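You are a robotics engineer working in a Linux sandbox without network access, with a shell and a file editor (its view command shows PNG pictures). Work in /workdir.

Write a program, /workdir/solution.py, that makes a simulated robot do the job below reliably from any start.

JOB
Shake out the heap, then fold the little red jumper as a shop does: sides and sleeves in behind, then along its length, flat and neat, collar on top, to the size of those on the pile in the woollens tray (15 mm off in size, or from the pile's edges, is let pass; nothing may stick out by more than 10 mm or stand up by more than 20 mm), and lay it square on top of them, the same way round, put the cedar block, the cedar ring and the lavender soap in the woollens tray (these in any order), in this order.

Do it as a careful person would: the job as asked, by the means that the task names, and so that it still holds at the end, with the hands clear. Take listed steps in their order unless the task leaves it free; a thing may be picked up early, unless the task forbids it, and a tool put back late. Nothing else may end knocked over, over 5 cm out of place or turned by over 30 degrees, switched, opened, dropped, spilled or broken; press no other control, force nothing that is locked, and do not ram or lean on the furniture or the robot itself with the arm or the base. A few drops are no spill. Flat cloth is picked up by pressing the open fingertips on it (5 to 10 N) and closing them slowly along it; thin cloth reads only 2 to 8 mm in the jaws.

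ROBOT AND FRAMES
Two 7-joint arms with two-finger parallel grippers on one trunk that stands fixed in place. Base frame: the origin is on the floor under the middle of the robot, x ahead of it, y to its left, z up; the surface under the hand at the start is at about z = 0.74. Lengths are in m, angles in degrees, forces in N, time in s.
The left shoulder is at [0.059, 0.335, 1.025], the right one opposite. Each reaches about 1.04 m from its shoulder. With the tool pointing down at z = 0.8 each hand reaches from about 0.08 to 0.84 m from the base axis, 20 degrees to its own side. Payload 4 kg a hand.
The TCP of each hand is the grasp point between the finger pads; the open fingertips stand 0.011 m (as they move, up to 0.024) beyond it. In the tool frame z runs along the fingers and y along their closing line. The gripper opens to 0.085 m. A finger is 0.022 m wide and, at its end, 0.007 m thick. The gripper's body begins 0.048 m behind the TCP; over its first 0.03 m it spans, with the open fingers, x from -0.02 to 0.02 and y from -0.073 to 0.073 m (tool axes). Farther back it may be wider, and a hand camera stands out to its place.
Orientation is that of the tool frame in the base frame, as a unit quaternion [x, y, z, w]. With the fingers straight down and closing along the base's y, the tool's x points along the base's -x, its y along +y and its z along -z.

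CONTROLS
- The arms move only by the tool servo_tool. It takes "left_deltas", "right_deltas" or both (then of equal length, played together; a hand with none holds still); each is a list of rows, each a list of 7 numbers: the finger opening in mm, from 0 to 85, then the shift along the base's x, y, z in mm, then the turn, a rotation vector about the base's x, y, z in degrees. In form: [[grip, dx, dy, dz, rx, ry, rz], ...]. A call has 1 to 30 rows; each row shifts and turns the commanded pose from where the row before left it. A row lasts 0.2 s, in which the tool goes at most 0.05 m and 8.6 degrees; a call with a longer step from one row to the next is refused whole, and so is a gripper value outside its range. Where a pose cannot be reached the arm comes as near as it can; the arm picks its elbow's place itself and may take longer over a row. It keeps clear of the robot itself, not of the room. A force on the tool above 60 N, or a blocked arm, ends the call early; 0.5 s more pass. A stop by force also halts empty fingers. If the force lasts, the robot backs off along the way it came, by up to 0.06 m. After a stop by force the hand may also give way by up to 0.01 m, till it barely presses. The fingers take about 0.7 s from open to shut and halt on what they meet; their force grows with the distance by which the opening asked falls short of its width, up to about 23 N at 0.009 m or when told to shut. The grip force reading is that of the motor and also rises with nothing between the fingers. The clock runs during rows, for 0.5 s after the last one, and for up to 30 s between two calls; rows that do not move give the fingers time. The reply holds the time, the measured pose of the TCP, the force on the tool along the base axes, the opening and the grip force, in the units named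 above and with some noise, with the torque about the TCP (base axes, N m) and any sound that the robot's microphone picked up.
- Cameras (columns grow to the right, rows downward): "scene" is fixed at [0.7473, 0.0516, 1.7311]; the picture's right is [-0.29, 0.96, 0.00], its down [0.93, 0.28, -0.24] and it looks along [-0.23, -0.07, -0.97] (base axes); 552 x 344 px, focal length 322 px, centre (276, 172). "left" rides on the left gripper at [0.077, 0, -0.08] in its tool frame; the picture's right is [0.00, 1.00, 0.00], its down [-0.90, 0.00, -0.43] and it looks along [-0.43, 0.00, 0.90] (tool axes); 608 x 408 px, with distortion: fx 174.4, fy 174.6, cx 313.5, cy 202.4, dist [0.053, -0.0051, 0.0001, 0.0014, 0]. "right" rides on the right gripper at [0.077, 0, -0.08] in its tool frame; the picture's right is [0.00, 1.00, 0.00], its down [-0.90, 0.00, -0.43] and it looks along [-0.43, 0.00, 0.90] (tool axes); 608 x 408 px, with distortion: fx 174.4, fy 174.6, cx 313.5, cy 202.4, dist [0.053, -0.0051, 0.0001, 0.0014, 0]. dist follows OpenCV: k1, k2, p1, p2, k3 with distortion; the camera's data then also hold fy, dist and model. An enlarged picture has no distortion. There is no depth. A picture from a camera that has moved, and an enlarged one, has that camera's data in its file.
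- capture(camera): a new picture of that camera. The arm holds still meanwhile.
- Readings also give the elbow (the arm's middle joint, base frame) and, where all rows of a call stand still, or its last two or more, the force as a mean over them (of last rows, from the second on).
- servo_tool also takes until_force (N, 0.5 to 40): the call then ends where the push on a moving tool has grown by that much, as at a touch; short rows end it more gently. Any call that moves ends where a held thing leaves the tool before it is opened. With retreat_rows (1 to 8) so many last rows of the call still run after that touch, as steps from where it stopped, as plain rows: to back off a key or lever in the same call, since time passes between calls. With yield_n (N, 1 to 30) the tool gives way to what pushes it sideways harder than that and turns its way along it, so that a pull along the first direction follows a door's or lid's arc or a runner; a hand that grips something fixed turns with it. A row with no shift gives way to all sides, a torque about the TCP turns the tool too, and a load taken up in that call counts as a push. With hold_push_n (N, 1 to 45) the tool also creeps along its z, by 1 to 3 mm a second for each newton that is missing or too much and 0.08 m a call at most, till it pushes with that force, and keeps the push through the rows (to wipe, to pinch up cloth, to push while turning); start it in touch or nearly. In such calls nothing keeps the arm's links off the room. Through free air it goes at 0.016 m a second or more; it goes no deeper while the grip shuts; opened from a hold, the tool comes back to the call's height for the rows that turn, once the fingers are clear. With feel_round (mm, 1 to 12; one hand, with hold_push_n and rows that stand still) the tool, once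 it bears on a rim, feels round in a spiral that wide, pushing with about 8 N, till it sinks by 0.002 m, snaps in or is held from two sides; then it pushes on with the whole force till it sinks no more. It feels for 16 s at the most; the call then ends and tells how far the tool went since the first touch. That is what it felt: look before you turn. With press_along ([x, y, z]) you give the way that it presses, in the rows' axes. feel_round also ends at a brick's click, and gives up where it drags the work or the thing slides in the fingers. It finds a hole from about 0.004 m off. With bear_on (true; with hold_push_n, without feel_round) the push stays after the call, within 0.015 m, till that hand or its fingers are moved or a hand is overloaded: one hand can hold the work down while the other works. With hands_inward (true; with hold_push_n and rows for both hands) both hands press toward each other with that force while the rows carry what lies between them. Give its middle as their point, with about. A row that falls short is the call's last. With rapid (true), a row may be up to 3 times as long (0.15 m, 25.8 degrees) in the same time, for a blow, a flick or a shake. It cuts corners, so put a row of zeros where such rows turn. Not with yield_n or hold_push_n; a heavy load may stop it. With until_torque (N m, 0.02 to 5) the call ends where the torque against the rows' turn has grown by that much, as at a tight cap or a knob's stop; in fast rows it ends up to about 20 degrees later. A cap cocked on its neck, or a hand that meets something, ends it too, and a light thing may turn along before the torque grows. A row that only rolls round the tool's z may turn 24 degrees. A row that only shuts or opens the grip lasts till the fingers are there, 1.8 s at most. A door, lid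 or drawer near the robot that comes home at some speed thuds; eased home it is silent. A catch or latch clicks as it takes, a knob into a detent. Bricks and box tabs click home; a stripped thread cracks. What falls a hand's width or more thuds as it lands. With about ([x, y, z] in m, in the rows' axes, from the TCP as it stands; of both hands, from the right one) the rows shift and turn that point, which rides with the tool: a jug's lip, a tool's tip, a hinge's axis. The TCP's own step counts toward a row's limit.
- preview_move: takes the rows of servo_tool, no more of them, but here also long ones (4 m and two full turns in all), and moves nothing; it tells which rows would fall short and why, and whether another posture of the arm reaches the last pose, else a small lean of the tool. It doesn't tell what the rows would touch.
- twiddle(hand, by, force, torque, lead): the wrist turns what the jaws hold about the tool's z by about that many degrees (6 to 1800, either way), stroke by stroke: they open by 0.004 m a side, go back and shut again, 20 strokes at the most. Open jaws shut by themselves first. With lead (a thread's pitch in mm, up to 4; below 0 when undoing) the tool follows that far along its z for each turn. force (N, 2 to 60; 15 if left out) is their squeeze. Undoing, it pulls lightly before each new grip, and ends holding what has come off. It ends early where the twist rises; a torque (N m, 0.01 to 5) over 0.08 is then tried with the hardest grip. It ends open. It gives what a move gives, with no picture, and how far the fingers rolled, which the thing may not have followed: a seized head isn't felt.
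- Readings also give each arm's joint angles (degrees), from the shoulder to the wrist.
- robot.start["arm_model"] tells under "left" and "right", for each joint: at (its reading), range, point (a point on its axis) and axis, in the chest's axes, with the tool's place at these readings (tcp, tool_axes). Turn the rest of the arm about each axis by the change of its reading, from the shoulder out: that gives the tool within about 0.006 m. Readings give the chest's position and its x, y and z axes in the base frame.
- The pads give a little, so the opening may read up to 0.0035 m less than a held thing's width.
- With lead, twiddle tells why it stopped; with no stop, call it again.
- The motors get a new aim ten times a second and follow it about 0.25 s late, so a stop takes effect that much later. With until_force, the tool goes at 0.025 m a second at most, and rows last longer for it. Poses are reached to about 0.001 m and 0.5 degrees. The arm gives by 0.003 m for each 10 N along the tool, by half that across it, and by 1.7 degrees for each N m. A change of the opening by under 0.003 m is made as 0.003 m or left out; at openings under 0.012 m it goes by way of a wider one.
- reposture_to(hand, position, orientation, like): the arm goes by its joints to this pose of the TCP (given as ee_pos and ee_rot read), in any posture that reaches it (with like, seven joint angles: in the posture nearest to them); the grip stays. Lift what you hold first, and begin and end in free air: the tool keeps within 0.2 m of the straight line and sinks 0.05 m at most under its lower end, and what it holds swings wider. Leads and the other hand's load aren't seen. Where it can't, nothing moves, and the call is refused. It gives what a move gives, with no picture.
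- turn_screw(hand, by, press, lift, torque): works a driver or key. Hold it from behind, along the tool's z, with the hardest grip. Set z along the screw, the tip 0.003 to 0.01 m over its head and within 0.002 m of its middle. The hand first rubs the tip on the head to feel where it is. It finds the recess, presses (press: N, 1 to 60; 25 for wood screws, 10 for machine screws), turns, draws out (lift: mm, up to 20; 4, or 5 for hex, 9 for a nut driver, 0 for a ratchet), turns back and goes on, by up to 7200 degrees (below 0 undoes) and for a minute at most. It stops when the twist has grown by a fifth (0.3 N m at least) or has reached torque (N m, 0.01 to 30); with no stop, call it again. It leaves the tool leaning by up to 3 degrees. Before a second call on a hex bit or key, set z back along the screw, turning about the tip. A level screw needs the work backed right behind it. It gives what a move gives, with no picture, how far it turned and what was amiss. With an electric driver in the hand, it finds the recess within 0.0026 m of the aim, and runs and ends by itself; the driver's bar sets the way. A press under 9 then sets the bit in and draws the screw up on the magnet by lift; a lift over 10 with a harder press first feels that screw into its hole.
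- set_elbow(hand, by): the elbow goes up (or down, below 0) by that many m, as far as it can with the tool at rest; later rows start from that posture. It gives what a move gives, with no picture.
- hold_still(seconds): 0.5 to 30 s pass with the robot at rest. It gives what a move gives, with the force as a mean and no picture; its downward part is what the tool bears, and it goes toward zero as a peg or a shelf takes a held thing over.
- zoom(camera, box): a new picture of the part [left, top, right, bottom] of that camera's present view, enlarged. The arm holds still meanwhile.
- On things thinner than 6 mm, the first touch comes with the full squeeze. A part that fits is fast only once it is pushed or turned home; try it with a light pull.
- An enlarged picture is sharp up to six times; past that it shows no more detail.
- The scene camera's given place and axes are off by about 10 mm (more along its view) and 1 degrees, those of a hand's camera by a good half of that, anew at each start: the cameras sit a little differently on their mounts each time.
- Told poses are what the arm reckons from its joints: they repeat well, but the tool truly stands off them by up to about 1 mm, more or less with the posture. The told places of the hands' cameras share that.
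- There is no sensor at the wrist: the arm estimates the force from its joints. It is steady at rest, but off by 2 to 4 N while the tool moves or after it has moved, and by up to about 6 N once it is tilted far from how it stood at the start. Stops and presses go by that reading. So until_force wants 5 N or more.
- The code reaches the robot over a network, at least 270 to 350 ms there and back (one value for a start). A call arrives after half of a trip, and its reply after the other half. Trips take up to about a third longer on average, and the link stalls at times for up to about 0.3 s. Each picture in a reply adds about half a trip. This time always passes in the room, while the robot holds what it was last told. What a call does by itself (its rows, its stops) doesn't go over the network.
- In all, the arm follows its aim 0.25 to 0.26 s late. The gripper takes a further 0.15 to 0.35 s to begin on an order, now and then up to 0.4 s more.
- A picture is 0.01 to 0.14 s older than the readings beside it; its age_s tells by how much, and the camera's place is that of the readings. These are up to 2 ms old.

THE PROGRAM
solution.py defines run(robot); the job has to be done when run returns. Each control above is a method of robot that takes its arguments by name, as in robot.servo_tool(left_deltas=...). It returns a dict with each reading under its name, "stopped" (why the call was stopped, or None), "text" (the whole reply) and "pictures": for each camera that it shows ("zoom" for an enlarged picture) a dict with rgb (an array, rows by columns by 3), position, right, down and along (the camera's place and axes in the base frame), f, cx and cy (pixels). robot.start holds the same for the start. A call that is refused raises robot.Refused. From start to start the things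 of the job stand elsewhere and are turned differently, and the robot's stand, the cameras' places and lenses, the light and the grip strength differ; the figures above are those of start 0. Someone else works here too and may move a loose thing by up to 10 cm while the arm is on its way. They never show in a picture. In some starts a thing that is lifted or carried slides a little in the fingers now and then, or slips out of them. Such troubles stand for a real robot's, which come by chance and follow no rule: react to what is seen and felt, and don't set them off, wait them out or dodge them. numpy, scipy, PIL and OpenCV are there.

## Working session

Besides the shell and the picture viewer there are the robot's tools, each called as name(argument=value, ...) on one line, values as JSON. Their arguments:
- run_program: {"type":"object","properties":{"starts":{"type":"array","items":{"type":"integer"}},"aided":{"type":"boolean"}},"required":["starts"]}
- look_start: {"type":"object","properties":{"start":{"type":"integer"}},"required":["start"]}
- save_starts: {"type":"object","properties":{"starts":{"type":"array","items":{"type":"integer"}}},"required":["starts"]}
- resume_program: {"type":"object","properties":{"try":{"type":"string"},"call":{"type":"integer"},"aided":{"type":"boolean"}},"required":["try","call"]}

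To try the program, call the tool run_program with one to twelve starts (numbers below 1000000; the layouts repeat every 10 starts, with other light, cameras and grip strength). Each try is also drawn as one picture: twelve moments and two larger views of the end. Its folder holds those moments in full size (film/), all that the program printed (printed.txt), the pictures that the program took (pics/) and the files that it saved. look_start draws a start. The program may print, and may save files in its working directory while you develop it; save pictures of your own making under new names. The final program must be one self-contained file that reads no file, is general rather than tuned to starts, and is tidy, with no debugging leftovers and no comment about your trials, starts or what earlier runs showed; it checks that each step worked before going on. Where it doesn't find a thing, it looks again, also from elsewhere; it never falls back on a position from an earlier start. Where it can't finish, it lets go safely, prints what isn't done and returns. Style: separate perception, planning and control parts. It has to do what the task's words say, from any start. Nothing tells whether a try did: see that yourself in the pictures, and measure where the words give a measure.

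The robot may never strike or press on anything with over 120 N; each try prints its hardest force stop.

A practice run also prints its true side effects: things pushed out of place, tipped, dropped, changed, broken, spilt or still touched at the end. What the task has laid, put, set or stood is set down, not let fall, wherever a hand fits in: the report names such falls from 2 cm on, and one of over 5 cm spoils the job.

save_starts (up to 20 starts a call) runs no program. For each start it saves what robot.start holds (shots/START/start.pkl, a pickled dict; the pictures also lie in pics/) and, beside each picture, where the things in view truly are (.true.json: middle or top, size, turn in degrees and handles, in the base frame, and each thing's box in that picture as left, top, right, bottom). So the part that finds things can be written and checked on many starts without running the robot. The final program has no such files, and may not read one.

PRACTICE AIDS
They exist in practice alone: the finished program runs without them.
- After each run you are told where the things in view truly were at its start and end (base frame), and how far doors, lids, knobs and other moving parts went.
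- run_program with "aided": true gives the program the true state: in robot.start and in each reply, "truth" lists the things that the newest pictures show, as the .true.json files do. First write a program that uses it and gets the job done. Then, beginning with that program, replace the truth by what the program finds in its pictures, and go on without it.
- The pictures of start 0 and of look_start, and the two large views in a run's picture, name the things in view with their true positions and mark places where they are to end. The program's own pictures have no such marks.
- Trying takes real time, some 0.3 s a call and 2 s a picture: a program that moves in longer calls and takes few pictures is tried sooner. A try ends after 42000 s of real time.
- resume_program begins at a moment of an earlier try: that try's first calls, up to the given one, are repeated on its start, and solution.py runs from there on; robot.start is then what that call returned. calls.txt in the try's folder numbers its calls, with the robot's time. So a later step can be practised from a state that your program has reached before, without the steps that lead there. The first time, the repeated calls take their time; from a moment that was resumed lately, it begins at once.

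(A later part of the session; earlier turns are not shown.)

```bash
cd /workdir/dev; cat src/60_job.py
```

```text
# --------------------------------------------------------------------- job

class Job:
    """The steps of the job, each checked by a look or by the fingers."""

    WORK = np.array([0.48, -0.40])      # the middle of the free side of the table
    ATTEMPTS = 4

    def __init__(self, robot):
        self.arms = Arms(robot)
        self.tray = self.pile = None
        self.side_fold, self.length_fold = SideFold(), LengthFold()

    # --- looking

    def calibrate_cameras(self):
        """Brings the arms into their working posture and finds how their cameras sit."""
        arms = self.arms
        views = [(hand, View(arms.reply["pictures"][hand])) for hand in HANDS]
        for hand in ("right", "left"):
            arms.reposture(hand, Aim(np.array([0.44, 0.33 * SIDE[hand], 1.08]), tool(0)))
        for hand, side in SIDE.items():
            for pos, rot in (([0.58, 0.08 * side, 1.12], tool(0, 10)), ([0.62, 0.10 * side, 1.0], tool(-90 * side, 15)),
                             ([0.62, 0.05 * side, 0.93], tool(0, 15)), ([0.60, 0.0, 0.98], tool(90 * side, 15, 0))):
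                arms.move(Step({hand: Aim(np.array(pos), rot)}, BRISK))
                views.append((hand, arms.look(hand)))
            arms.travel(hand, Aim(np.array([0.42, 0.38 * side, 1.1]), tool(0)))
        arms.mount.update(calibrate([(hand, thing) for hand, view in views for thing in find_things(view)]))

    def clear(self, hand):
        """Takes a hand out of the other one's way."""
        if hand == "left" and norm(self.arms.aim[hand].pos - REST.pos) > 0.01:
            self.arms.move(Step({hand: REST}, FAST))
        self.arms.reposture(hand, REST if hand == "left" else lookout(self.WORK))

    def tray_views(self):
        """Views of the tray from one place after another, for each that shows it."""
        self.clear("right")
        middle = self.tray.frame.origin if self.tray else np.array([0.43, 0.04])
        for shift in ((-0.06, -0.02), (-0.06, -0.07), (-0.03, 0.03), (-0.1, -0.04)):
            self.arms.travel("left", Aim(above(middle + shift, 0.38), tool(0), 85))
            view = self.arms.look("left")
            tray = find_tray(view)
            if tray:
                yield view, tray

    def see_pile(self):
        for view, tray in self.tray_views():
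            pile = find_pile(view, tray)
            if pile:
                self.tray, self.pile = tray, pile
                return
        raise Setback("the pile in the tray isn't to be seen")

    def see_tray(self):
        """Finds the tray anew, and with it the pile, which may be covered."""
        for _, tray in self.tray_views():
            self.tray, self.pile = tray, self.pile.carried(self.tray.frame, tray.frame)
            return
        raise Setback("the tray isn't to be seen")

    def see_cloth(self, around=WORK, height=0.004, closer=True):
        """The jumper from above."""
        arms = self.arms
        self.clear("left")
        for xy in (around, self.WORK - [0, 0.3], self.WORK + [0, 0.3]):
            arms.reposture("right", lookout(xy))
            cloth = Cloth(arms.look("right"), height)
            if cloth.area > 0.008:
                margin = [above(xy + shift, 0) for xy in cloth.outline()[::5] for shift in (-0.025, 0.025)]
                return Cloth(arms.look_closer("right", cloth.view, margin), height) if closer else cloth
        raise Setback("the jumper isn't to be seen")

    def see_strand(self):
        return Strand(self.see_cloth([LANE, -0.5]))

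    def see_hem(self, laid):
        """The hem of the jumper, which was laid in that frame."""
        hem = find_hem(self.see_cloth(laid.world([0, 0.2])), laid.angle)
        if not hem:
            raise Setback("the hem doesn't show")
        return hem

    def see_body(self, laid):
        return Body(self.see_hem(laid))

    def see_strip(self, laid):
        return Strip(self.see_cloth(laid.world([0, 0.18]), 0.01), laid.angle)

    def see_packet(self):
        arms, views = self.arms, []
        self.see_tray()
        for u in (0.0, 0.09):
            arms.travel("left", Aim(above(self.pile.frame.world([u, -0.07]), 0.34), tool(self.pile.frame.angle), 85))
            corners = [above(xy, Packet.HEIGHT) for xy in self.pile.corners(0.045)]
            views.append(arms.look_closer("left", arms.look("left"), corners))
        packet = Cloth(views[0], Packet.HEIGHT)
        if packet.area < 0.01 or not packet.covers(self.pile.frame.origin[None])[0]:
            raise Setback("the jumper isn't on the pile")
        return Packet(views, self.pile)

    def see_things(self, hand, around, height=0.34):
        self.clear(OTHER[hand])
        out = outward(hand, around)
        self.arms.travel(hand, single(hand, around - 0.04 * heading(out), height, tool(out, 15), 85)[hand])
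        return [thing for thing in find_things(self.arms.look(hand)) if not self.tray.contains(thing.xy)]

    def see_stowed(self):
        """The small things that lie in the tray."""
        self.see_tray()
        frame = self.tray.frame
        self.arms.travel("left", Aim(above(frame.world([0.11, -0.07]), 0.25), tool(frame.angle), 85))
        return things_in_tray(self.arms.look("left"), self.tray)

    # --- taking hold of cloth and letting go

    def take(self, look, plan):
        """Looks at the jumper and pinches it as planned from that look, which it returns.
        It looks again if the jumper lies otherwise by the time the hands are over it."""
        arms = self.arms
        for _ in range(3):
            seen = look()
            pinches = plan(seen)
            arms.go(pinch_steps(pinches)[0])
            if not any(seen.cloth.differs(Cloth(arms.look(hand), seen.cloth.plan.height), pinch.xy)
                       for hand, pinch in pinches.items()):
                break
        for _ in range(3):
            empty = arms.pinch(pinches)
            if not empty:
                return seen
            pinches = {hand: pinches[hand].bolder() for hand in empty}
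            arms.go(*let_go({hand: arms.aim[hand] for hand in empty}, 40), pinch_steps(pinches)[0])
        raise Setback("the fingers don't get hold of the cloth")

    def release(self):
        """Lays down whatever cloth the hands still hold, opens them and lifts them off."""
        arms = self.arms
        busy = [hand for hand in HANDS if arms.aim[hand].grip < 85 or arms.tips(hand)[2] < TABLE + 0.12]
        holding = [hand for hand in busy if arms.holds(hand)]
        if holding:
            arms.move(*retreat_path({hand: arms.aim[hand] for hand in busy}, holding))
        if busy:
            arms.move(*let_go({hand: arms.aim[hand] for hand in busy}, 65))

    # --- shaking out

    def grab_heap(self):
        """The right hand takes a handful of the jumper, however it lies."""
        arms = self.arms
        for height in (0.022, 0.008, -0.002):
            xy, floor = self.see_cloth(closer=False).thickest(), 0.0
            if self.tray.contains(xy, 0.03):
                floor = PILE_TOP
                height = max(height, 0.006)
                xy = self.see_cloth(xy, Packet.HEIGHT, closer=False).thickest()
            rot = pinch_tool("right", xy, -60)
            arms.go(Step(single("right", xy, floor + 0.16, rot, 85), FAST), Step(single("right", xy, floor + 0.085, rot)))
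            arms.move(Step(single("right", xy, floor + height, rot), 0.03))
            arms.move(pause(["right"], 1, 0))
            if arms.holds("right"):
                if floor:
                    arms.go(Step(single("right", xy, 0.45, rot), 0.05))
                return
            arms.go(*let_go({"right": arms.aim["right"]}, 85))
        raise Setback("the fingers don't get hold of the heap")

    def take_right_end(self):
        self.take(self.see_strand, lambda strand: {"right": end_pinch("right", strand.right, -90)})

    def draw_out(self, height, shakes):
        """Hangs the jumper from where it is held, and then from its far end, till it lies from cuff to cuff."""
        for _ in range(5):
            if self.arms.move(*draw_path(self.arms.aim["right"], height, shakes), longest=9):
                self.release()
            if self.see_strand().cuff_to_cuff:
                return
            self.take_right_end()
            height, shakes = 0.76, 1
        raise Setback("the cuffs weren't found")

    def shake_out(self):
        """Shakes the jumper out and spreads it by its cuffs till its hem shows; returns the hem's frame."""
        arms = self.arms
        self.grab_heap()
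        height = 0.55
        for _ in range(3):
            self.draw_out(height, 2)
            self.take(self.see_strand, cuff_pinches)
            arms.go(*cuff_path(arms.hold(), dict(arms.aim)), longest=11)
            hem = find_hem(self.see_strand().cloth, 0)
            if hem:
                return hem.frame
            self.take_right_end()
            height = 0.76
        raise Setback("the hem doesn't show")

    def lay_face_up(self, laid):
        """Lays the jumper flat on its back by its hem; returns its frame. Drawing it out the other way turns it over."""
        goal, other = HEM_NEAR, HEM_FAR
        for _ in range(4):
            hem = self.take(partial(self.see_hem, laid), hem_pinches)
            self.arms.go(*hem_path(self.arms.hold(), hem.frame, goal))
            body, laid = self.see_body(goal), goal
            if body.front_up and body.lies_flat():
                return laid
            if not body.front_up:
                goal, other = other, goal
        raise Setback("the jumper doesn't come to lie flat")

    def bare_shoulder(self, laid):
        """Slides the left sleeve away from where the shoulder is to be pinched."""
        for _ in range(3):
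            if self.see_body(laid).shoulder_bare():
                return
            body = self.take(partial(self.see_body, laid), sleeve_pinch)
            self.arms.go(*sleeve_path(body))
        raise Setback("a sleeve stays on the shoulder")

    # --- folding

    def fold_sides(self, laid):
        """Folds the sides and sleeves in behind; returns the strip's frame."""
        body = self.take(partial(self.see_body, laid), self.side_fold.pinches)
        steps, goal = self.side_fold.path(self.arms.hold(), body)
        self.arms.go(*steps)
        return goal

    def fold_onto_pile(self, laid):
        self.see_pile()
        strip = self.take(partial(self.see_strip, laid), self.length_fold.pinches)
        self.arms.go(*self.length_fold.path(self.arms.hold(), strip, self.pile.frame))

    def pat(self, places):
        self.clear("right")
        for xy in places:
            self.arms.move(*pat_path(xy, self.pile.frame))
        self.arms.move(Step(raised({"left": self.arms.aim["left"]}, 0.1, 85), BRISK))

    def flatten(self):
        """Pats the packet flat, along its fold and wherever else it stands up; returns its faults."""
        self.pat(self.pile.frame.world(PAT_PLACES))
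        packet = self.see_packet()
        for _ in range(3):
            if packet.bulge() is None:
                break
            self.pat([packet.bulge()])
            packet = self.see_packet()
        return packet.faults()

    def fold_once(self, fussy):
        """From the shaking to the packet on the pile; returns the faults of the result."""
        laid = self.lay_face_up(self.shake_out())
        self.bare_shoulder(laid)
        laid = self.fold_sides(laid)
        faults = self.see_strip(laid).faults(self.pile.size[0])
        if faults and fussy:
            return faults
        self.fold_onto_pile(laid)
        return self.flatten()

    def fold_jumper(self):
        """Folds the jumper onto the pile, all over again if that comes out badly."""
        for attempt in range(1, self.ATTEMPTS + 1):
            try:
                faults = self.fold_once(attempt < self.ATTEMPTS)
            except Setback as setback:
                faults = [str(setback)]
                self.release()
            if not faults:
                return
            print(f"Fold {attempt} of {self.ATTEMPTS}: {'; '.join(faults)}.")

    # --- the small things

    def pick(self, hand, thing):
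        """Picks a small thing up after a close look; returns the grasp, or None if that didn't work."""
        arms = self.arms
        for _ in range(3):
            things = self.see_things(hand, thing.xy, 0.19)
            found = [t for t in things if t.name == thing.name]
            if not found:
                return None
            near, thing = norm(found[0].xy - thing.xy) < 0.04, found[0]
            if near:
                break
        grasp = plan_grasp(hand, thing, [t for t in things if t.name != thing.name])
        if not grasp:
            return None
        arms.go(Step(grasp.at(0.08, grasp.width + 20), BRISK), Step(grasp.at(0.03)))
        if not arms.move(Step(grasp.at(0), 0.01), until_force=9):
            arms.move(pause([hand], 1, grasp.width - 12))
            if self.grips(grasp) and not arms.move(Step(grasp.at(CARRY_HEIGHT), 0.015)) and self.grips(grasp):
                return grasp
        self.set_down(grasp, 0.0)
        return None

    def grips(self, grasp):
        return self.arms.width(grasp.hand) > self.arms.aim[grasp.hand].grip + 3

    def set_down(self, place, floor):
        """Lowers the hand till what it holds stands on the floor, opens it and lifts it off."""
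        arms = self.arms
        if self.grips(place):
            arms.move(Step(place.at(floor - 0.001), 0.006), until_force=6)
        back = replace(place, xy=place.xy - 0.015 * heading(place.camera))
        arms.move(pause([place.hand], 1, place.width + 14), Step(place.at(0.03), SLOW), Step(back.at(0.06), 0.03))
        arms.move(Step(raised({place.hand: arms.aim[place.hand]}, 0.1)))

    def bring(self, place, floor, *by_way_of):
        """Carries the held thing low to its place and sets it down there, or where the move ends."""
        arms = self.arms
        way = [replace(place, xy=xy) for xy in (*by_way_of, place.xy - 0.015 * heading(place.camera))]
        if arms.move(*[Step(p.at(CARRY_HEIGHT), 0.04) for p in way], Step(place.at(0.028), SLOW)):
            here = arms.aim[place.hand]
            place = replace(place, xy=arms.tips(place.hand)[:2], camera=camera_side(here.rot))
            floor = TRAY_FLOOR if self.tray.contains(place.xy) else 0.0
        self.set_down(place, floor)

    def park(self, thing, things):
        """The right hand moves a thing to where it is out of the way and the left one can reach it."""
        grasp = self.pick("right", thing)
        if grasp:
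            self.bring(plan_parking(grasp, thing, [t for t in things if t is not thing], self.tray), 0.0)

    def make_room(self):
        """Moves the small things out of the jumper's way."""
        for _ in range(5):
            things = self.see_things("right", np.array([0.66, -0.08]))
            in_the_way = [thing for thing in things if thing.xy[1] < -0.11]
            if not in_the_way:
                return
            self.park(in_the_way[0], things)

    def stow(self, thing, things, stowed):
        if not plan_grasp("left", thing, []):
            return self.park(thing, things)
        grasp = self.pick("left", thing)
        if grasp:
            berth, entry = plan_berth(grasp, self.tray, self.pile, stowed)
            self.bring(berth, TRAY_FLOOR, entry)

    def stow_things(self):
        """Puts the small things in the tray; returns what is still wrong."""
        places = np.array([[0.66, 0.0], [0.6, -0.15], [0.68, 0.15]])
        for attempt in range(13):
            stowed = self.see_stowed()
            missing = set(THING_SIZE) - {thing.name for thing in stowed}
            if not missing or attempt == 12:
                return [f"the {name} isn't seen in the tray" for name in sorted(missing)]
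            try:
                things = self.see_things("left", places[attempt % len(places)])
                if things:
                    self.stow(things[attempt % len(things)], things, stowed)
            except Setback:
                self.release()

    # --- all of it

    def do(self):
        """The whole job; returns what isn't done."""
        jumper, things = ["the jumper isn't folded onto the pile"], ["the small things aren't in the tray"]
        try:
            self.calibrate_cameras()
            self.see_pile()
            self.make_room()
            self.fold_jumper()
            packet = self.see_packet()
            jumper = packet.faults()
            things = self.stow_things()
            if np.abs(self.see_packet().edges - packet.edges).max() > 0.008:
                jumper.append("the packet has been moved")
        except Setback as setback:
            print(f"Stopped: {setback}.")
            self.release()
        for hand in HANDS:
            self.clear(hand)
        return jumper + things


def run(robot):
    undone = Job(robot).do()
    print(f"Not done: {'; '.join(undone)}." if undone else "The job is done.")
```

```bash
cd /workdir/dev; cat src/00_head.py src/10_camera.py src/15_things.py src/17_tray.py
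```

```text
"""Shake out a jumper, fold it, lay it on the pile and put the small things in the tray.

Parts: geometry, perception (pictures in, measures out), planning (measures in,
hand paths out), control (hand paths to the robot) and the job that ties them up.
Lengths are in metres, angles in degrees and finger openings in millimetres.
"""
from dataclasses import dataclass, replace
from functools import partial

import cv2
import numpy as np
from scipy import ndimage
from scipy.optimize import least_squares
from scipy.spatial.transform import Rotation

HANDS = ("left", "right")
OTHER = {"left": "right", "right": "left"}
SIDE = {"left": 1, "right": -1}
SHOULDER = {"left": np.array([0.059, 0.335, 1.025]), "right": np.array([0.059, -0.335, 1.025])}
TABLE = 0.74
UP = np.array([0.0, 0.0, 1.0])


class Setback(Exception):
    """A step did not come out as it should."""


# ---------------------------------------------------------------- geometry

def norm(v):
    return float(np.linalg.norm(v))


def unit(v):
    return np.asarray(v, float) / (norm(v) + 1e-12)


def azimuth(v):
    return float(np.degrees(np.arctan2(v[1], v[0])))


def heading(angle):
    return np.array([np.cos(np.radians(angle)), np.sin(np.radians(angle))])


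def wrap(angle, period=360):
    return (angle + period / 2) % period - period / 2


def above(xy, height):
    return np.array([xy[0], xy[1], TABLE + height])


@dataclass
class Frame:
    """A frame on the table: v runs along the azimuth `angle`, u to the left of that."""
    origin: np.ndarray
    angle: float

    @property
    def axes(self):
        return np.array([heading(self.angle + 90), heading(self.angle)])

    def world(self, uv):
        return self.origin + np.asarray(uv, float) @ self.axes

    def local(self, xy):
        return (np.asarray(xy, float)[..., :2] - self.origin) @ self.axes.T


# -------------------------------------------------------------- perception

class View:
    """A picture with its camera; `mount` (turn, shift) corrects the camera's told place."""

    def __init__(self, picture, mount=np.zeros(6)):
        self.picture = picture
        self.rgb = picture["rgb"]
        told = np.array([picture["right"], picture["down"], picture["along"]]).T
        self.axes = told @ Rotation.from_rotvec(mount[:3]).as_matrix()
        self.position = picture["position"] + told @ mount[3:]
        self.focal = np.array([picture["f"], picture.get("fy", picture["f"])])
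        self.centre = np.array([picture["cx"], picture["cy"]]) - 0.5
        self.dist = np.array(picture.get("dist", np.zeros(5)), float)

    def project(self, points):
        p = (np.atleast_2d(points) - self.position) @ self.axes
        x, y = (p[:, :2] / np.maximum(p[:, 2:], 1e-3)).T
        k1, k2, p1, p2, k3 = self.dist
        r2 = np.minimum(x * x + y * y, 6.0)
        gain = 1 + r2 * (k1 + r2 * (k2 + r2 * k3))
        bent = np.c_[x * gain + 2 * p1 * x * y + p2 * (r2 + 2 * x * x),
                     y * gain + 2 * p2 * x * y + p1 * (r2 + 2 * y * y)]
        return bent * self.focal + self.centre

    def rays(self, pixels):
        flat = ((np.asarray(pixels, float) - self.centre) / self.focal).reshape(-1, 1, 2)
        xy = cv2.undistortPoints(flat, np.eye(3), self.dist).reshape(-1, 2)
        return np.c_[xy, np.ones(len(xy))] @ self.axes.T

    def on_plane(self, pixels, height):
        rays = self.rays(pixels)
        along = (TABLE + height - self.position[2]) / np.minimum(rays[:, 2:], -1e-3)
        return (self.position + rays * along)[:, :2]

    def box(self, points):
        """The part of the picture that holds these points."""
        pixels = self.project(points)
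        size = np.array(self.rgb.shape[1::-1])
        low = np.clip(pixels.min(0), 0, size - 20)
        high = np.clip(pixels.max(0), low + 20, size)
        return [int(v) for v in (*low, *high)]


class Plan:
    """A view redrawn as seen from straight above: rows run along v, columns along u."""

    def __init__(self, view, frame, u_range, v_range, height, step=0.001):
        self.view, self.frame, self.step, self.height = view, frame, step, height
        self.corner = np.array([u_range[0], v_range[0]])
        self.uv = np.stack(np.meshgrid(np.arange(*u_range, step), np.arange(*v_range, step)), -1)
        self.rgb, self.seen = self.redrawn(view, height)

    def redrawn(self, view, height):
        """The colours that a view gives the cells if they lie at that height, and which of them it sees."""
        xy = self.frame.world(self.uv.reshape(-1, 2))
        pixels = view.project(np.c_[xy, np.full(len(xy), TABLE + height)]).reshape(self.uv.shape).astype(np.float32)
        seen = np.all((pixels >= 0) & (pixels <= np.array(view.rgb.shape[1::-1]) - 1), axis=-1)
        return cv2.remap(view.rgb.astype(np.float32), pixels, None, cv2.INTER_LINEAR), seen

    def world(self, cells):
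        """Table points of cells given as (column, row)."""
        return self.frame.world(self.corner + np.asarray(cells, float) * self.step)

    def points(self, mask):
        return self.frame.world(self.uv[mask])

    def sample(self, layer, xy):
        cells = (self.frame.local(xy) - self.corner) / self.step
        return ndimage.map_coordinates(layer.astype(np.float32), [cells[..., 1], cells[..., 0]], order=1)


BASE = Frame(np.zeros(2), 0.0)


def disc(radius):
    return cv2.getStructuringElement(cv2.MORPH_ELLIPSE, (2 * int(radius) + 1,) * 2)


def opened(mask, radius):
    return cv2.morphologyEx(mask.astype(np.uint8), cv2.MORPH_OPEN, disc(radius)) > 0


def closed(mask, radius):
    return cv2.morphologyEx(mask.astype(np.uint8), cv2.MORPH_CLOSE, disc(radius)) > 0


def grown(mask, radius):
    return cv2.dilate(mask.astype(np.uint8), disc(radius)) > 0


def largest(mask):
    count, labels, stats, _ = cv2.connectedComponentsWithStats(mask.astype(np.uint8))
    return labels == 1 + np.argmax(stats[1:, cv2.CC_STAT_AREA]) if count > 1 else mask


def tints(plan):
    """How much redder and how much bluer than the table each cell is."""
    logs = np.log(cv2.GaussianBlur(plan.rgb, (0, 0), 1.0) + 4)
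    red, blue = logs[..., 0] - logs[..., 1], logs[..., 2] - logs[..., 1]
    pale = plan.seen & (np.abs(red) < 0.17) & (logs[..., 1] > np.log(45))
    if not pale.any():
        return red, blue
    return red - np.median(red[pale]), blue - np.median(blue[pale])


@dataclass
class Thing:
    """A small thing: its middle on the table and the azimuth of its long side."""
    name: str
    xy: np.ndarray
    angle: float
    pixel: np.ndarray
    view: View


THING_SIZE = {"cedar block": (0.045, 0.028, 0.020), "cedar ring": (0.037, 0.037, 0.017),
              "lavender soap": (0.050, 0.032, 0.020)}
THING_MIDDLE = 0.0095
ROUNDING = 0.003     # what the rounded edges take off the outline


def silhouette(plan, name, xy, angle, floor):
    """The cells that a small thing would cover if it lay there."""
    length, width, height = np.array(THING_SIZE[name]) - ROUNDING
    if name == "cedar ring":
        outline = length / 2 * heading(np.arange(0, 360, 15)).T
    else:
        outline = np.array([[1, 1], [1, -1], [-1, -1], [-1, 1]]) * [width / 2, length / 2]
    eye, level = plan.view.position[:2], plan.view.position[2] - TABLE
    points = np.vstack([eye + (Frame(xy, angle).world(outline) - eye) * (level - plan.height) / (level - z)
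                        for z in (floor + ROUNDING / 2, floor + ROUNDING / 2 + height)])
    cells = np.round(16 * (plan.frame.local(points) - plan.corner) / plan.step).astype(np.int32)
    return cv2.fillConvexPoly(np.zeros(plan.seen.shape, np.uint8), cv2.convexHull(cells), 1, shift=4) > 0


def things_in(plan, lavender, cedar):
    """The small things that these two masks of a plan show whole."""
    floor, lit = plan.height - THING_MIDDLE, plan.seen & (plan.rgb.max(-1) > 26)
    things = []
    for names, mask in ((["lavender soap"], lavender), (["cedar block", "cedar ring"], cedar)):
        count, labels, stats, _ = cv2.connectedComponentsWithStats(opened(lit & mask, 2).astype(np.uint8))
        for label in range(1, count):
            left, top, columns, rows, area = stats[label]
            if not 500 < area < 3800:
                continue
            u, v = plan.corner + np.array([left + columns / 2, top + rows / 2]) * plan.step
            patch = Plan(plan.view, plan.frame, (u - 0.05, u + 0.05), (v - 0.05, v + 0.05), plan.height)
            solid = ndimage.binary_fill_holes(plan.sample(labels == label, plan.frame.world(patch.uv)) > 0.5)
            if not patch.seen[grown(solid, 3)].all():
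                continue
            xy = patch.points(solid).mean(0)
            fits = []
            for name in names:
                for angle in [0] if name == "cedar ring" else range(0, 180, 3):
                    shape = silhouette(patch, name, xy, angle, floor)
                    fits.append(((shape & solid).sum() / (shape | solid).sum(), name, angle))
            fit, name, angle = max(fits)
            if fit > 0.78:
                things.append(Thing(name, xy, angle, plan.view.project(above(xy, plan.height))[0], plan.view))
    return things


def find_things(view):
    """The small things on the table."""
    plan = Plan(view, BASE, (-0.45, 0.35), (0.5, 0.92), THING_MIDDLE)
    red, blue = tints(plan)
    return things_in(plan, blue > 0.2, red > 0.33)


def calibrate(sightings):
    """How each hand camera sits on its mount, from (hand, thing) sightings out of several poses."""
    places, groups = [], []
    for _, thing in sightings:
        near = [i for i, place in enumerate(places) if norm(place - thing.xy) < 0.033]
        groups.append(near[0] if near else len(places))
        if not near:
            places.append(thing.xy)
    spread = np.tile([0.009] * 3 + [0.004] * 3, 2)

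    def misfit(x):
        mounts = dict(zip(HANDS, x[:12].reshape(2, 6)))
        misses = [View(thing.view.picture, mounts[hand]).on_plane([thing.pixel], THING_MIDDLE)[0]
                  - x[12:].reshape(-1, 2)[group] for (hand, thing), group in zip(sightings, groups)]
        return np.r_[np.ravel(misses) / 0.0007, 0.5 * x[:12] / spread]

    fit = least_squares(misfit, np.r_[np.zeros(12), np.ravel(places)], loss="soft_l1", x_scale=0.005)
    fit = least_squares(misfit, fit.x, loss="cauchy", f_scale=1.5, x_scale=0.005)
    return dict(zip(HANDS, fit.x[:12].reshape(2, 6)))


@dataclass
class Box:
    """A rectangle on the table; its size is given along u and along v of its frame."""
    frame: Frame
    size: np.ndarray

    def corners(self, margin=0.0):
        return self.frame.world(np.array([[1, 1], [1, -1], [-1, -1], [-1, 1]]) * (self.size / 2 + margin))

    def contains(self, xy, margin=0.0):
        return bool(np.all(np.abs(self.frame.local(xy)) < self.size / 2 + margin))

    def carried(self, before, after):
        """The rectangle after a frame that bears it has gone from `before` to `after`."""
        angle = self.frame.angle + after.angle - before.angle
        return Box(Frame(after.world(before.local(self.frame.origin)), angle), self.size)


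def fit_box(plan, mask, near=0.0):
    """The rectangle that the mask's sides follow, its v axis within 45 degrees of `near`."""
    outline = max(cv2.findContours(mask.astype(np.uint8), cv2.RETR_EXTERNAL, cv2.CHAIN_APPROX_NONE)[0], key=len)
    points = plan.world(outline[:, 0])
    angle = near + wrap(-cv2.minAreaRect(outline)[2] - near + plan.frame.angle, 90)
    uv = Frame(np.zeros(2), angle).local(points)

    def gaps(x):
        return (np.abs(Frame(x[:2], x[2]).local(points)) - x[3:] / 2).max(1) / 0.001

    fit = least_squares(gaps, [*plan.points(mask).mean(0), angle, *np.ptp(uv, axis=0)],
                        loss="soft_l1", x_scale=[0.01, 0.01, 5, 0.01, 0.01]).x
    return Box(Frame(fit[:2], fit[2]), fit[3:] + plan.step)


TRAY_RIM, TRAY_FLOOR, TRAY_WALL = 0.022, 0.005, 0.006
PILE_TOP, PILE_EDGE = 0.056, 0.04
PILE_ROUNDING = 0.006       # what the shaded, rounded edges take off the pile's outline


def wood_mask(plan):
    red, blue = tints(plan)
    return plan.seen & (red > 0.1) & (red < 0.5) & (blue < -0.25)


def find_tray(view):
    """The tray's rim, or None."""
    plan = Plan(view, BASE, (-0.2, 0.245), (0.245, 0.66), TRAY_RIM)
    wood = largest(opened(closed(wood_mask(plan), 3), 1))
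    if wood.sum() * plan.step ** 2 < 0.012:
        return None
    hull = cv2.convexHull(np.argwhere(wood)[:, ::-1].astype(np.int32))
    tray = fit_box(plan, cv2.fillConvexPoly(np.zeros(wood.shape, np.uint8), hull, 1) > 0)
    return tray if np.all((tray.size > 0.24) & (tray.size < 0.32)) else None


def find_pile(view, tray):
    """The top jumper of the pile, or None."""
    plan = Plan(view, tray.frame, (-0.2, 0.2), (-0.2, 0.2), PILE_EDGE)
    rim = view.on_plane(view.project([above(xy, TRAY_RIM) for xy in tray.corners(-0.003)]), PILE_EDGE)
    cells = np.round((plan.frame.local(rim) - plan.corner) / plan.step).astype(np.int32)
    inside = cv2.fillConvexPoly(np.zeros(plan.seen.shape, np.uint8), cells, 1) > 0
    red, _ = tints(plan)
    green = plan.rgb[..., 1]
    middle = np.linalg.norm(plan.uv, axis=-1) < 0.04
    knit = inside & (red < 0.6 * np.median(red[middle]) + 0.4 * np.percentile(red[inside], 75))
    knit &= green > 0.45 * np.median(green[middle])
    knit = largest(opened(ndimage.binary_fill_holes(closed(opened(knit, 2), 4)), 8))
    if not knit.any():
        return None
    pile = fit_box(plan, knit)
    return Box(pile.frame, pile.size + PILE_ROUNDING) if np.all((pile.size > 0.15) & (pile.size < 0.22)) else None


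def things_in_tray(view, tray):
    """The small things in the tray's free strip, told from its floor by their colours."""
    half = tray.size / 2 - TRAY_WALL - 0.003
    plan = Plan(view, tray.frame, (half[0] - 0.08, half[0]), (-half[1], half[1]), TRAY_FLOOR + THING_MIDDLE)
    red, blue = (tint - np.median(tint) for tint in tints(plan))
    return things_in(plan, blue > 0.45, red > 0.13)
```

```bash
cd /workdir/dev; cat src/20_cloth.py
```

```text
# The jumper lying flat, in a frame at the middle of its hem with v toward the collar.
HEM_WIDTH = 0.257
HALF_BODY = np.array([[0.1285, 0], [0.131, 0.035], [0.149, 0.12], [0.152, 0.206], [0.128, 0.316],
                      [0.061, 0.352], [0.047, 0.369], [0, 0.356]])
NECK_BASE, COLLAR_TOP = HALF_BODY[5], HALF_BODY[7]
STRIP_SPREAD = 0.006     # how much wider the chest comes to lie when it is folded over the rest


class Cloth:
    """The jumper's outline as seen from above."""

    def __init__(self, view, height, step=0.0015):
        self.view = view
        self.plan = Plan(view, BASE, (-1.15, 0.3), (0.15, 0.95), height, step)
        red, _ = tints(self.plan)
        self.mask = largest(opened(closed(self.plan.seen & (red > 0.42) & (self.plan.rgb[..., 0] > 16), 2), 1))
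        self.points = self.plan.points(self.mask)
        self.area = len(self.points) * step ** 2

    def covers(self, xy):
        return self.plan.sample(self.mask, xy) > 0.5

    def outline(self):
        lines = cv2.findContours(self.mask.astype(np.uint8), cv2.RETR_EXTERNAL, cv2.CHAIN_APPROX_NONE)[0]
        return self.plan.world(max(lines, key=len)[:, 0])

    def edge(self, start, direction, reach):
        """How far from `start` the cloth ends toward an azimuth (`reach` if it doesn't)."""
        steps = np.arange(0, reach, 0.001)
        bare = ~self.covers(start + steps[:, None] * heading(direction))
        return steps[np.argmax(bare)] if bare.any() else reach

    def side(self, frame, side, places):
        """How far from the frame's v axis the cloth ends on one side, at each of these places along it."""
        return np.array([self.edge(frame.world([0, v]), frame.angle + 90 * side, 0.3) for v in places])

    def ends(self, frame, start, places):
        """Where along v the cloth ends behind and ahead of `start`, at each of these places across."""
        return np.array([[start + way * self.edge(frame.world([u, start]), frame.angle + 90 - 90 * way, 0.35)
                          for u in places] for way in (-1, 1)])

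    def thickest(self):
        depth = cv2.distanceTransform(self.mask.astype(np.uint8), cv2.DIST_L2, 3)
        return self.plan.points(depth > 0.8 * depth.max()).mean(0)

    def lengthwise(self, near):
        """The azimuth of the cloth's long axis, pointing the way nearest to `near`."""
        axis = np.linalg.eigh(np.cov(self.points.T))[1][:, 1]
        return near + wrap(azimuth(axis) - near, 180)

    def extent(self, frame):
        """The least and the greatest u and v that the cloth takes up in a frame."""
        return np.percentile(frame.local(self.outline()), [0.3, 99.7], axis=0)

    def differs(self, other, xy):
        """Whether another look shows the cloth lying otherwise near a place."""
        near = np.linalg.norm(self.plan.uv - BASE.local(xy), axis=-1) < 0.045
        return opened(near & other.plan.seen & (self.mask != other.mask), 4).any()

    def corners(self, leg=0.022):
        """The outline's outward corners, each with the direction in which it points."""
        line = self.outline()
        count = int(leg / self.plan.step)
        a, b = np.roll(line, count, 0) - line, np.roll(line, -count, 0) - line
        a, b = (side / (np.linalg.norm(side, axis=1, keepdims=True) + 1e-9) for side in (a, b))
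        sharpness = np.sum(a * b, axis=1)
        peaks = (sharpness > -0.62) & (sharpness == ndimage.maximum_filter1d(sharpness, count, mode="wrap"))
        found = [(line[i], -unit(a[i] + b[i])) for i in np.flatnonzero(peaks)]
        return [(xy, out) for xy, out in found if not self.covers((xy + 0.008 * out)[None])[0]]


@dataclass
class End:
    """The end of a strand of cloth: where to pinch it and the azimuth that it points to."""
    xy: np.ndarray
    angle: float


def strand_end(points, direction):
    """The end that lies farthest in a direction."""
    tip = points[np.argmax(points @ direction)]
    points = points[np.linalg.norm(points - tip, axis=1) < 0.11]
    close = np.linalg.norm(points - tip, axis=1) < 0.065
    for _ in range(3):
        behind = (points[close] @ direction).max() - points @ direction
        end, stem = points[close & (behind < 0.035)], points[(behind > 0.04) & (behind < 0.075)]
        if len(stem):
            direction = unit(direction + unit(end.mean(0) - stem.mean(0)))
    frame = Frame(end.mean(0), azimuth(direction))
    return End(frame.world([0, np.percentile(frame.local(end)[:, 1], 95) - 0.018]), frame.angle)


class Strand:
    """The jumper drawn out across the table, with its end on the left and that on the right."""

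    def __init__(self, cloth):
        self.cloth = cloth
        self.left, self.right = (strand_end(cloth.points, heading(90 * side)) for side in (1, -1))
        self.cuff_to_cuff = norm(self.left.xy - self.right.xy) > 0.61


@dataclass
class Hem:
    """The jumper's frame as its hem gives it, and the hem's width."""
    cloth: Cloth
    frame: Frame
    width: float


def find_hem(cloth, collarward):
    """The hem, with the body lying about that azimuth from it; None if no hem shows."""
    best, hem, corners = 1.25, None, cloth.corners()
    for a, a_out in corners:
        for b, b_out in corners:
            width, frame = norm(a - b), Frame((a + b) / 2, azimuth(a - b) - 90)
            if not 0.2 < width < 0.285 or abs(wrap(frame.angle - collarward)) > 45:
                continue
            across = np.linspace(-0.42, 0.42, 25) * width
            inside = np.mean([cloth.covers(frame.world(np.c_[across, 0 * across + v])) for v in (0.02, 0.04, 0.08)])
            outside = np.mean(cloth.covers(frame.world(np.c_[across, 0 * across - 0.015])))
            square = (a_out @ heading(frame.angle + 135) + b_out @ heading(frame.angle - 135)) / 2
            score = inside - outside + square - 8 * abs(width - HEM_WIDTH)
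            if score > best:
                best, hem = score, Hem(cloth, frame, width)
    return hem


def centred(cloth, frame, places):
    """The frame set true by the cloth's two sides at these places along it, and moved to its hem."""
    for _ in range(2):
        left, right = (cloth.side(frame, side, places) for side in (1, -1))
        shift, slope = least_squares(lambda x: x[0] + x[1] * places - (left - right) / 2, [0, 0],
                                     loss="soft_l1", f_scale=0.002).x
        frame = Frame(frame.world([shift, 0]), frame.angle + np.degrees(np.arctan(slope)))
    return Frame(frame.world([0, np.median(cloth.ends(frame, 0.1, np.linspace(-0.05, 0.05, 7))[0])]), frame.angle)


def fit_collar(cloth, frame):
    """The jumper's frame as its collar and shoulders give it, and how badly their outline fits."""
    mask = cloth.mask.astype(np.uint8)
    depth = cv2.distanceTransform(mask, cv2.DIST_L2, 3) - cv2.distanceTransform(1 - mask, cv2.DIST_L2, 3)
    depth = cv2.GaussianBlur(depth, (0, 0), 1) * cloth.plan.step
    half = HALF_BODY[4:] - COLLAR_TOP
    along = np.r_[0, np.cumsum(np.linalg.norm(np.diff(half, axis=0), axis=1))]
    half = np.transpose([np.interp(np.linspace(0.05, along[-1], 16), along, column) for column in half.T])
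    outline = np.vstack([half, half * [-1, 1]])
    top = np.median(cloth.ends(frame, 0.2, [-0.02, 0, 0.02])[1])

    def placed(x):
        return Frame(frame.world([0.01 * x[0], top + 0.01 * x[1]]), frame.angle + 5 * x[2])

    best = min((least_squares(lambda x: cloth.plan.sample(depth, placed(x).world(outline)) / 0.002, [u, 0, 0],
                              loss="soft_l1", bounds=(-7, 7)) for u in np.linspace(-5, 5, 5)), key=lambda fit: fit.cost)
    collar = placed(best.x)
    return Frame(collar.world(-COLLAR_TOP), collar.angle), best.cost / len(outline)


def front_seam(view, frame, height):
    """How clearly the deep curve shows that the collar's seam has on the front alone."""
    plan = Plan(view, frame, (-0.09, 0.09), (0.24, 0.39), height)
    light = np.log(plan.rgb[..., 0] + 4)
    lines = np.clip(cv2.GaussianBlur(light, (0, 0), 4) - cv2.GaussianBlur(light, (0, 0), 1.3), -0.1, 0.1)
    turns = np.radians(np.linspace(-42, 42, 31))
    shift, dip, radius = (values.reshape(-1, 1) for values in np.meshgrid(
        np.arange(-0.016, 0.017, 0.002), np.arange(0.028, 0.066, 0.001), [0.04, 0.05, 0.06, 0.07]))
    seams = np.stack([shift + 0.058 * np.sin(turns), NECK_BASE[1] - dip + radius * (1 - np.cos(turns))], -1)
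    return float(np.percentile(plan.sample(lines, frame.world(seams)), 25, axis=1).max())


class Spread:
    """The jumper with its collar showing, near a frame that has v toward the collar."""

    def __init__(self, cloth, frame):
        self.cloth = cloth
        self.collar, misfit = fit_collar(cloth, frame)
        self.shows_collar = misfit < 1.7
        self.front_up = front_seam(cloth.view, self.collar, cloth.plan.height) > 0.012

    def creased(self, frame, u_range, v_range):
        """Whether the dark line of a pleat runs over that part of the cloth, the collar left out."""
        plan = Plan(self.cloth.view, frame, u_range, v_range, self.cloth.plan.height)
        light = cv2.GaussianBlur(np.log(plan.rgb[..., 0] + 4), (0, 0), 1.0)
        lines = cv2.GaussianBlur(cv2.morphologyEx(light, cv2.MORPH_BLACKHAT, disc(5)), (0, 0), 0.7)
        xy = frame.world(plan.uv)
        plain = ~grown(~self.cloth.covers(xy), 4) & (np.linalg.norm(self.collar.local(xy) - COLLAR_TOP, axis=-1) > 0.07)
        return largest(plain & (lines > 0.15)).sum() > 70


class FullLength(Spread):
    """The jumper lying at full length; its sides, at these places along it, give the frame of its hem."""

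    def __init__(self, cloth, frame, places):
        self.hem = centred(cloth, frame, places)
        super().__init__(cloth, self.hem)
        self.neck = self.hem.local(self.collar.world(COLLAR_TOP))

    def sides(self, places):
        """How far the cloth reaches to the left and to the right at these places along it."""
        return np.array([self.cloth.side(self.hem, side, places) for side in (1, -1)])


class Body(FullLength):
    """The jumper spread out, before any fold."""

    def __init__(self, hem):
        super().__init__(hem.cloth, hem.frame, np.linspace(0.02, 0.13, 12))

    def lies_flat(self):
        places = np.linspace(0.03, 0.13, 6)
        narrow = (2 * np.interp(places, *HALF_BODY[:4, ::-1].T) - self.sides(places).sum(0)).max()
        return (self.shows_collar and narrow < 0.04 and abs(self.neck[0]) < 0.025 and self.neck[1] > 0.335
                and abs(self.collar.angle - self.hem.angle) < 12)

    @property
    def left(self):
        """Which side of the jumper, +1 or -1, is the one on the robot's left."""
        return 1 if abs(wrap(self.hem.angle)) < 90 else -1

    def shoulder_bare(self):
        """Whether no sleeve lies on or under the left shoulder."""
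        us = np.linspace(0.075, 0.118, 12)
        beyond = np.c_[self.left * us, np.interp(us, *HALF_BODY[5:3:-1].T) + 0.016]
        return not self.cloth.covers(self.collar.world(beyond)).any()

    def trailing_sleeve(self):
        """A place on the left sleeve where it trails past the shoulder, or None."""
        us = np.arange(0.055, 0.3, 0.001)
        for v in (0.395, 0.38, 0.365, 0.35):
            places = self.collar.world(np.c_[self.left * us, 0 * us + v])
            run = largest(self.cloth.covers(places)[None])[0]
            if run.sum() > 20:
                return places[run].mean(0)
        return None


def failed(checks):
    return [fault for fault, passed in checks.items() if not passed]


class Strip(FullLength):
    """The jumper with its sides folded in."""

    def __init__(self, cloth, collarward):
        angle = cloth.lengthwise(collarward)
        frame = Frame(cloth.points.mean(0) - 0.18 * heading(angle), angle)
        super().__init__(cloth, frame, np.linspace(0.03, 0.31, 29))
        self.chest = np.median(self.sides(np.linspace(0.2, 0.31, 12)), axis=1)

    def faults(self, width):
        """What would keep it from making a neat packet of that width."""
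        low, high = self.cloth.extent(self.hem)
        return failed({
            "the collar isn't on top": self.shows_collar and self.front_up,
            "the collar is off the middle": abs(self.neck[0]) < 0.014,
            "the strip is rucked up": self.neck[1] > 0.337 and not self.creased(self.hem, (-0.08, 0.08), (0.012, 0.34)),
            "the strip's width is off": abs(self.chest.sum() + STRIP_SPREAD - width) < 0.012,
            "something sticks out of the strip": max(np.array([high[0], -low[0]]) - self.chest) < 0.012
            and high[1] < self.neck[1] + 0.022})


def relief(plan, other):
    """The height of each cell of a plan, from how the knit matches in a second view, and how well it does."""
    def knit(view, height):
        light = np.log(plan.redrawn(view, height)[0][..., 0] + 4)
        return cv2.GaussianBlur(light, (0, 0), 0.7) - cv2.GaussianBlur(light, (0, 0), 3)

    def mean(layer):
        return cv2.GaussianBlur(layer, (0, 0), 4)

    heights = PILE_TOP + np.arange(0, 0.075, 0.001)
    pairs = ((knit(plan.view, height), knit(other, height)) for height in heights)
    match = np.array([mean(a * b) / np.sqrt(mean(a * a) * mean(b * b) + 1e-12) for a, b in pairs])
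    return heights[match.argmax(0)], match.max(0)


class Packet(Spread):
    """The folded jumper on the pile, from two views; its measures are in the pile's frame."""

    HEIGHT = PILE_TOP + 0.019       # of its outline

    def __init__(self, views, pile):
        cloth, frame = Cloth(views[0], self.HEIGHT), pile.frame
        super().__init__(cloth, Frame(frame.world([0, -0.27]), frame.angle))
        self.pile, self.extent = pile, cloth.extent(frame)
        left, right = (np.median(cloth.side(frame, side, np.linspace(-0.06, 0.05, 12))) for side in (1, -1))
        fold = np.median(cloth.ends(frame, 0, np.linspace(-0.06, 0.06, 13))[0])
        self.edges = np.array([[-right, fold], [left, frame.local(self.collar.world(COLLAR_TOP))[1] + 0.01]])
        plan = Plan(views[0], frame, (-0.1, 0.1), (-0.1, 0.1), self.HEIGHT)
        heights, match = relief(plan, views[1])
        sure = opened(cloth.covers(frame.world(plan.uv)) & (match > 0.55), 4)
        self.heights, self.places = heights[sure], plan.points(sure)

    def bulge(self):
        """The place that stands up too far, or None."""
        if not len(self.heights):
            return None
        top = np.percentile(self.heights, 99)
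        if top < min(np.median(self.heights) + 0.017, PILE_TOP + 0.043):
            return None
        return self.places[np.argsort(self.heights)[int(0.995 * len(self.heights))]]

    def faults(self):
        size = self.pile.size
        return failed({
            "the collar isn't on top": self.shows_collar and self.front_up,
            "the packet is rucked up": not self.creased(self.pile.frame, (-0.08, 0.08), (-0.075, 0.06)),
            "the packet's size is off": np.abs(np.ptp(self.edges, axis=0) - size).max() < 0.01,
            "the packet isn't square on the pile": np.abs(np.abs(self.edges) - size / 2).max() < 0.011
            and abs(self.collar.angle - self.pile.frame.angle) < 8,
            "something sticks out of the packet": np.abs(self.extent - self.edges).max() < 0.009,
            "something stands up from the packet": self.bulge() is None})
```

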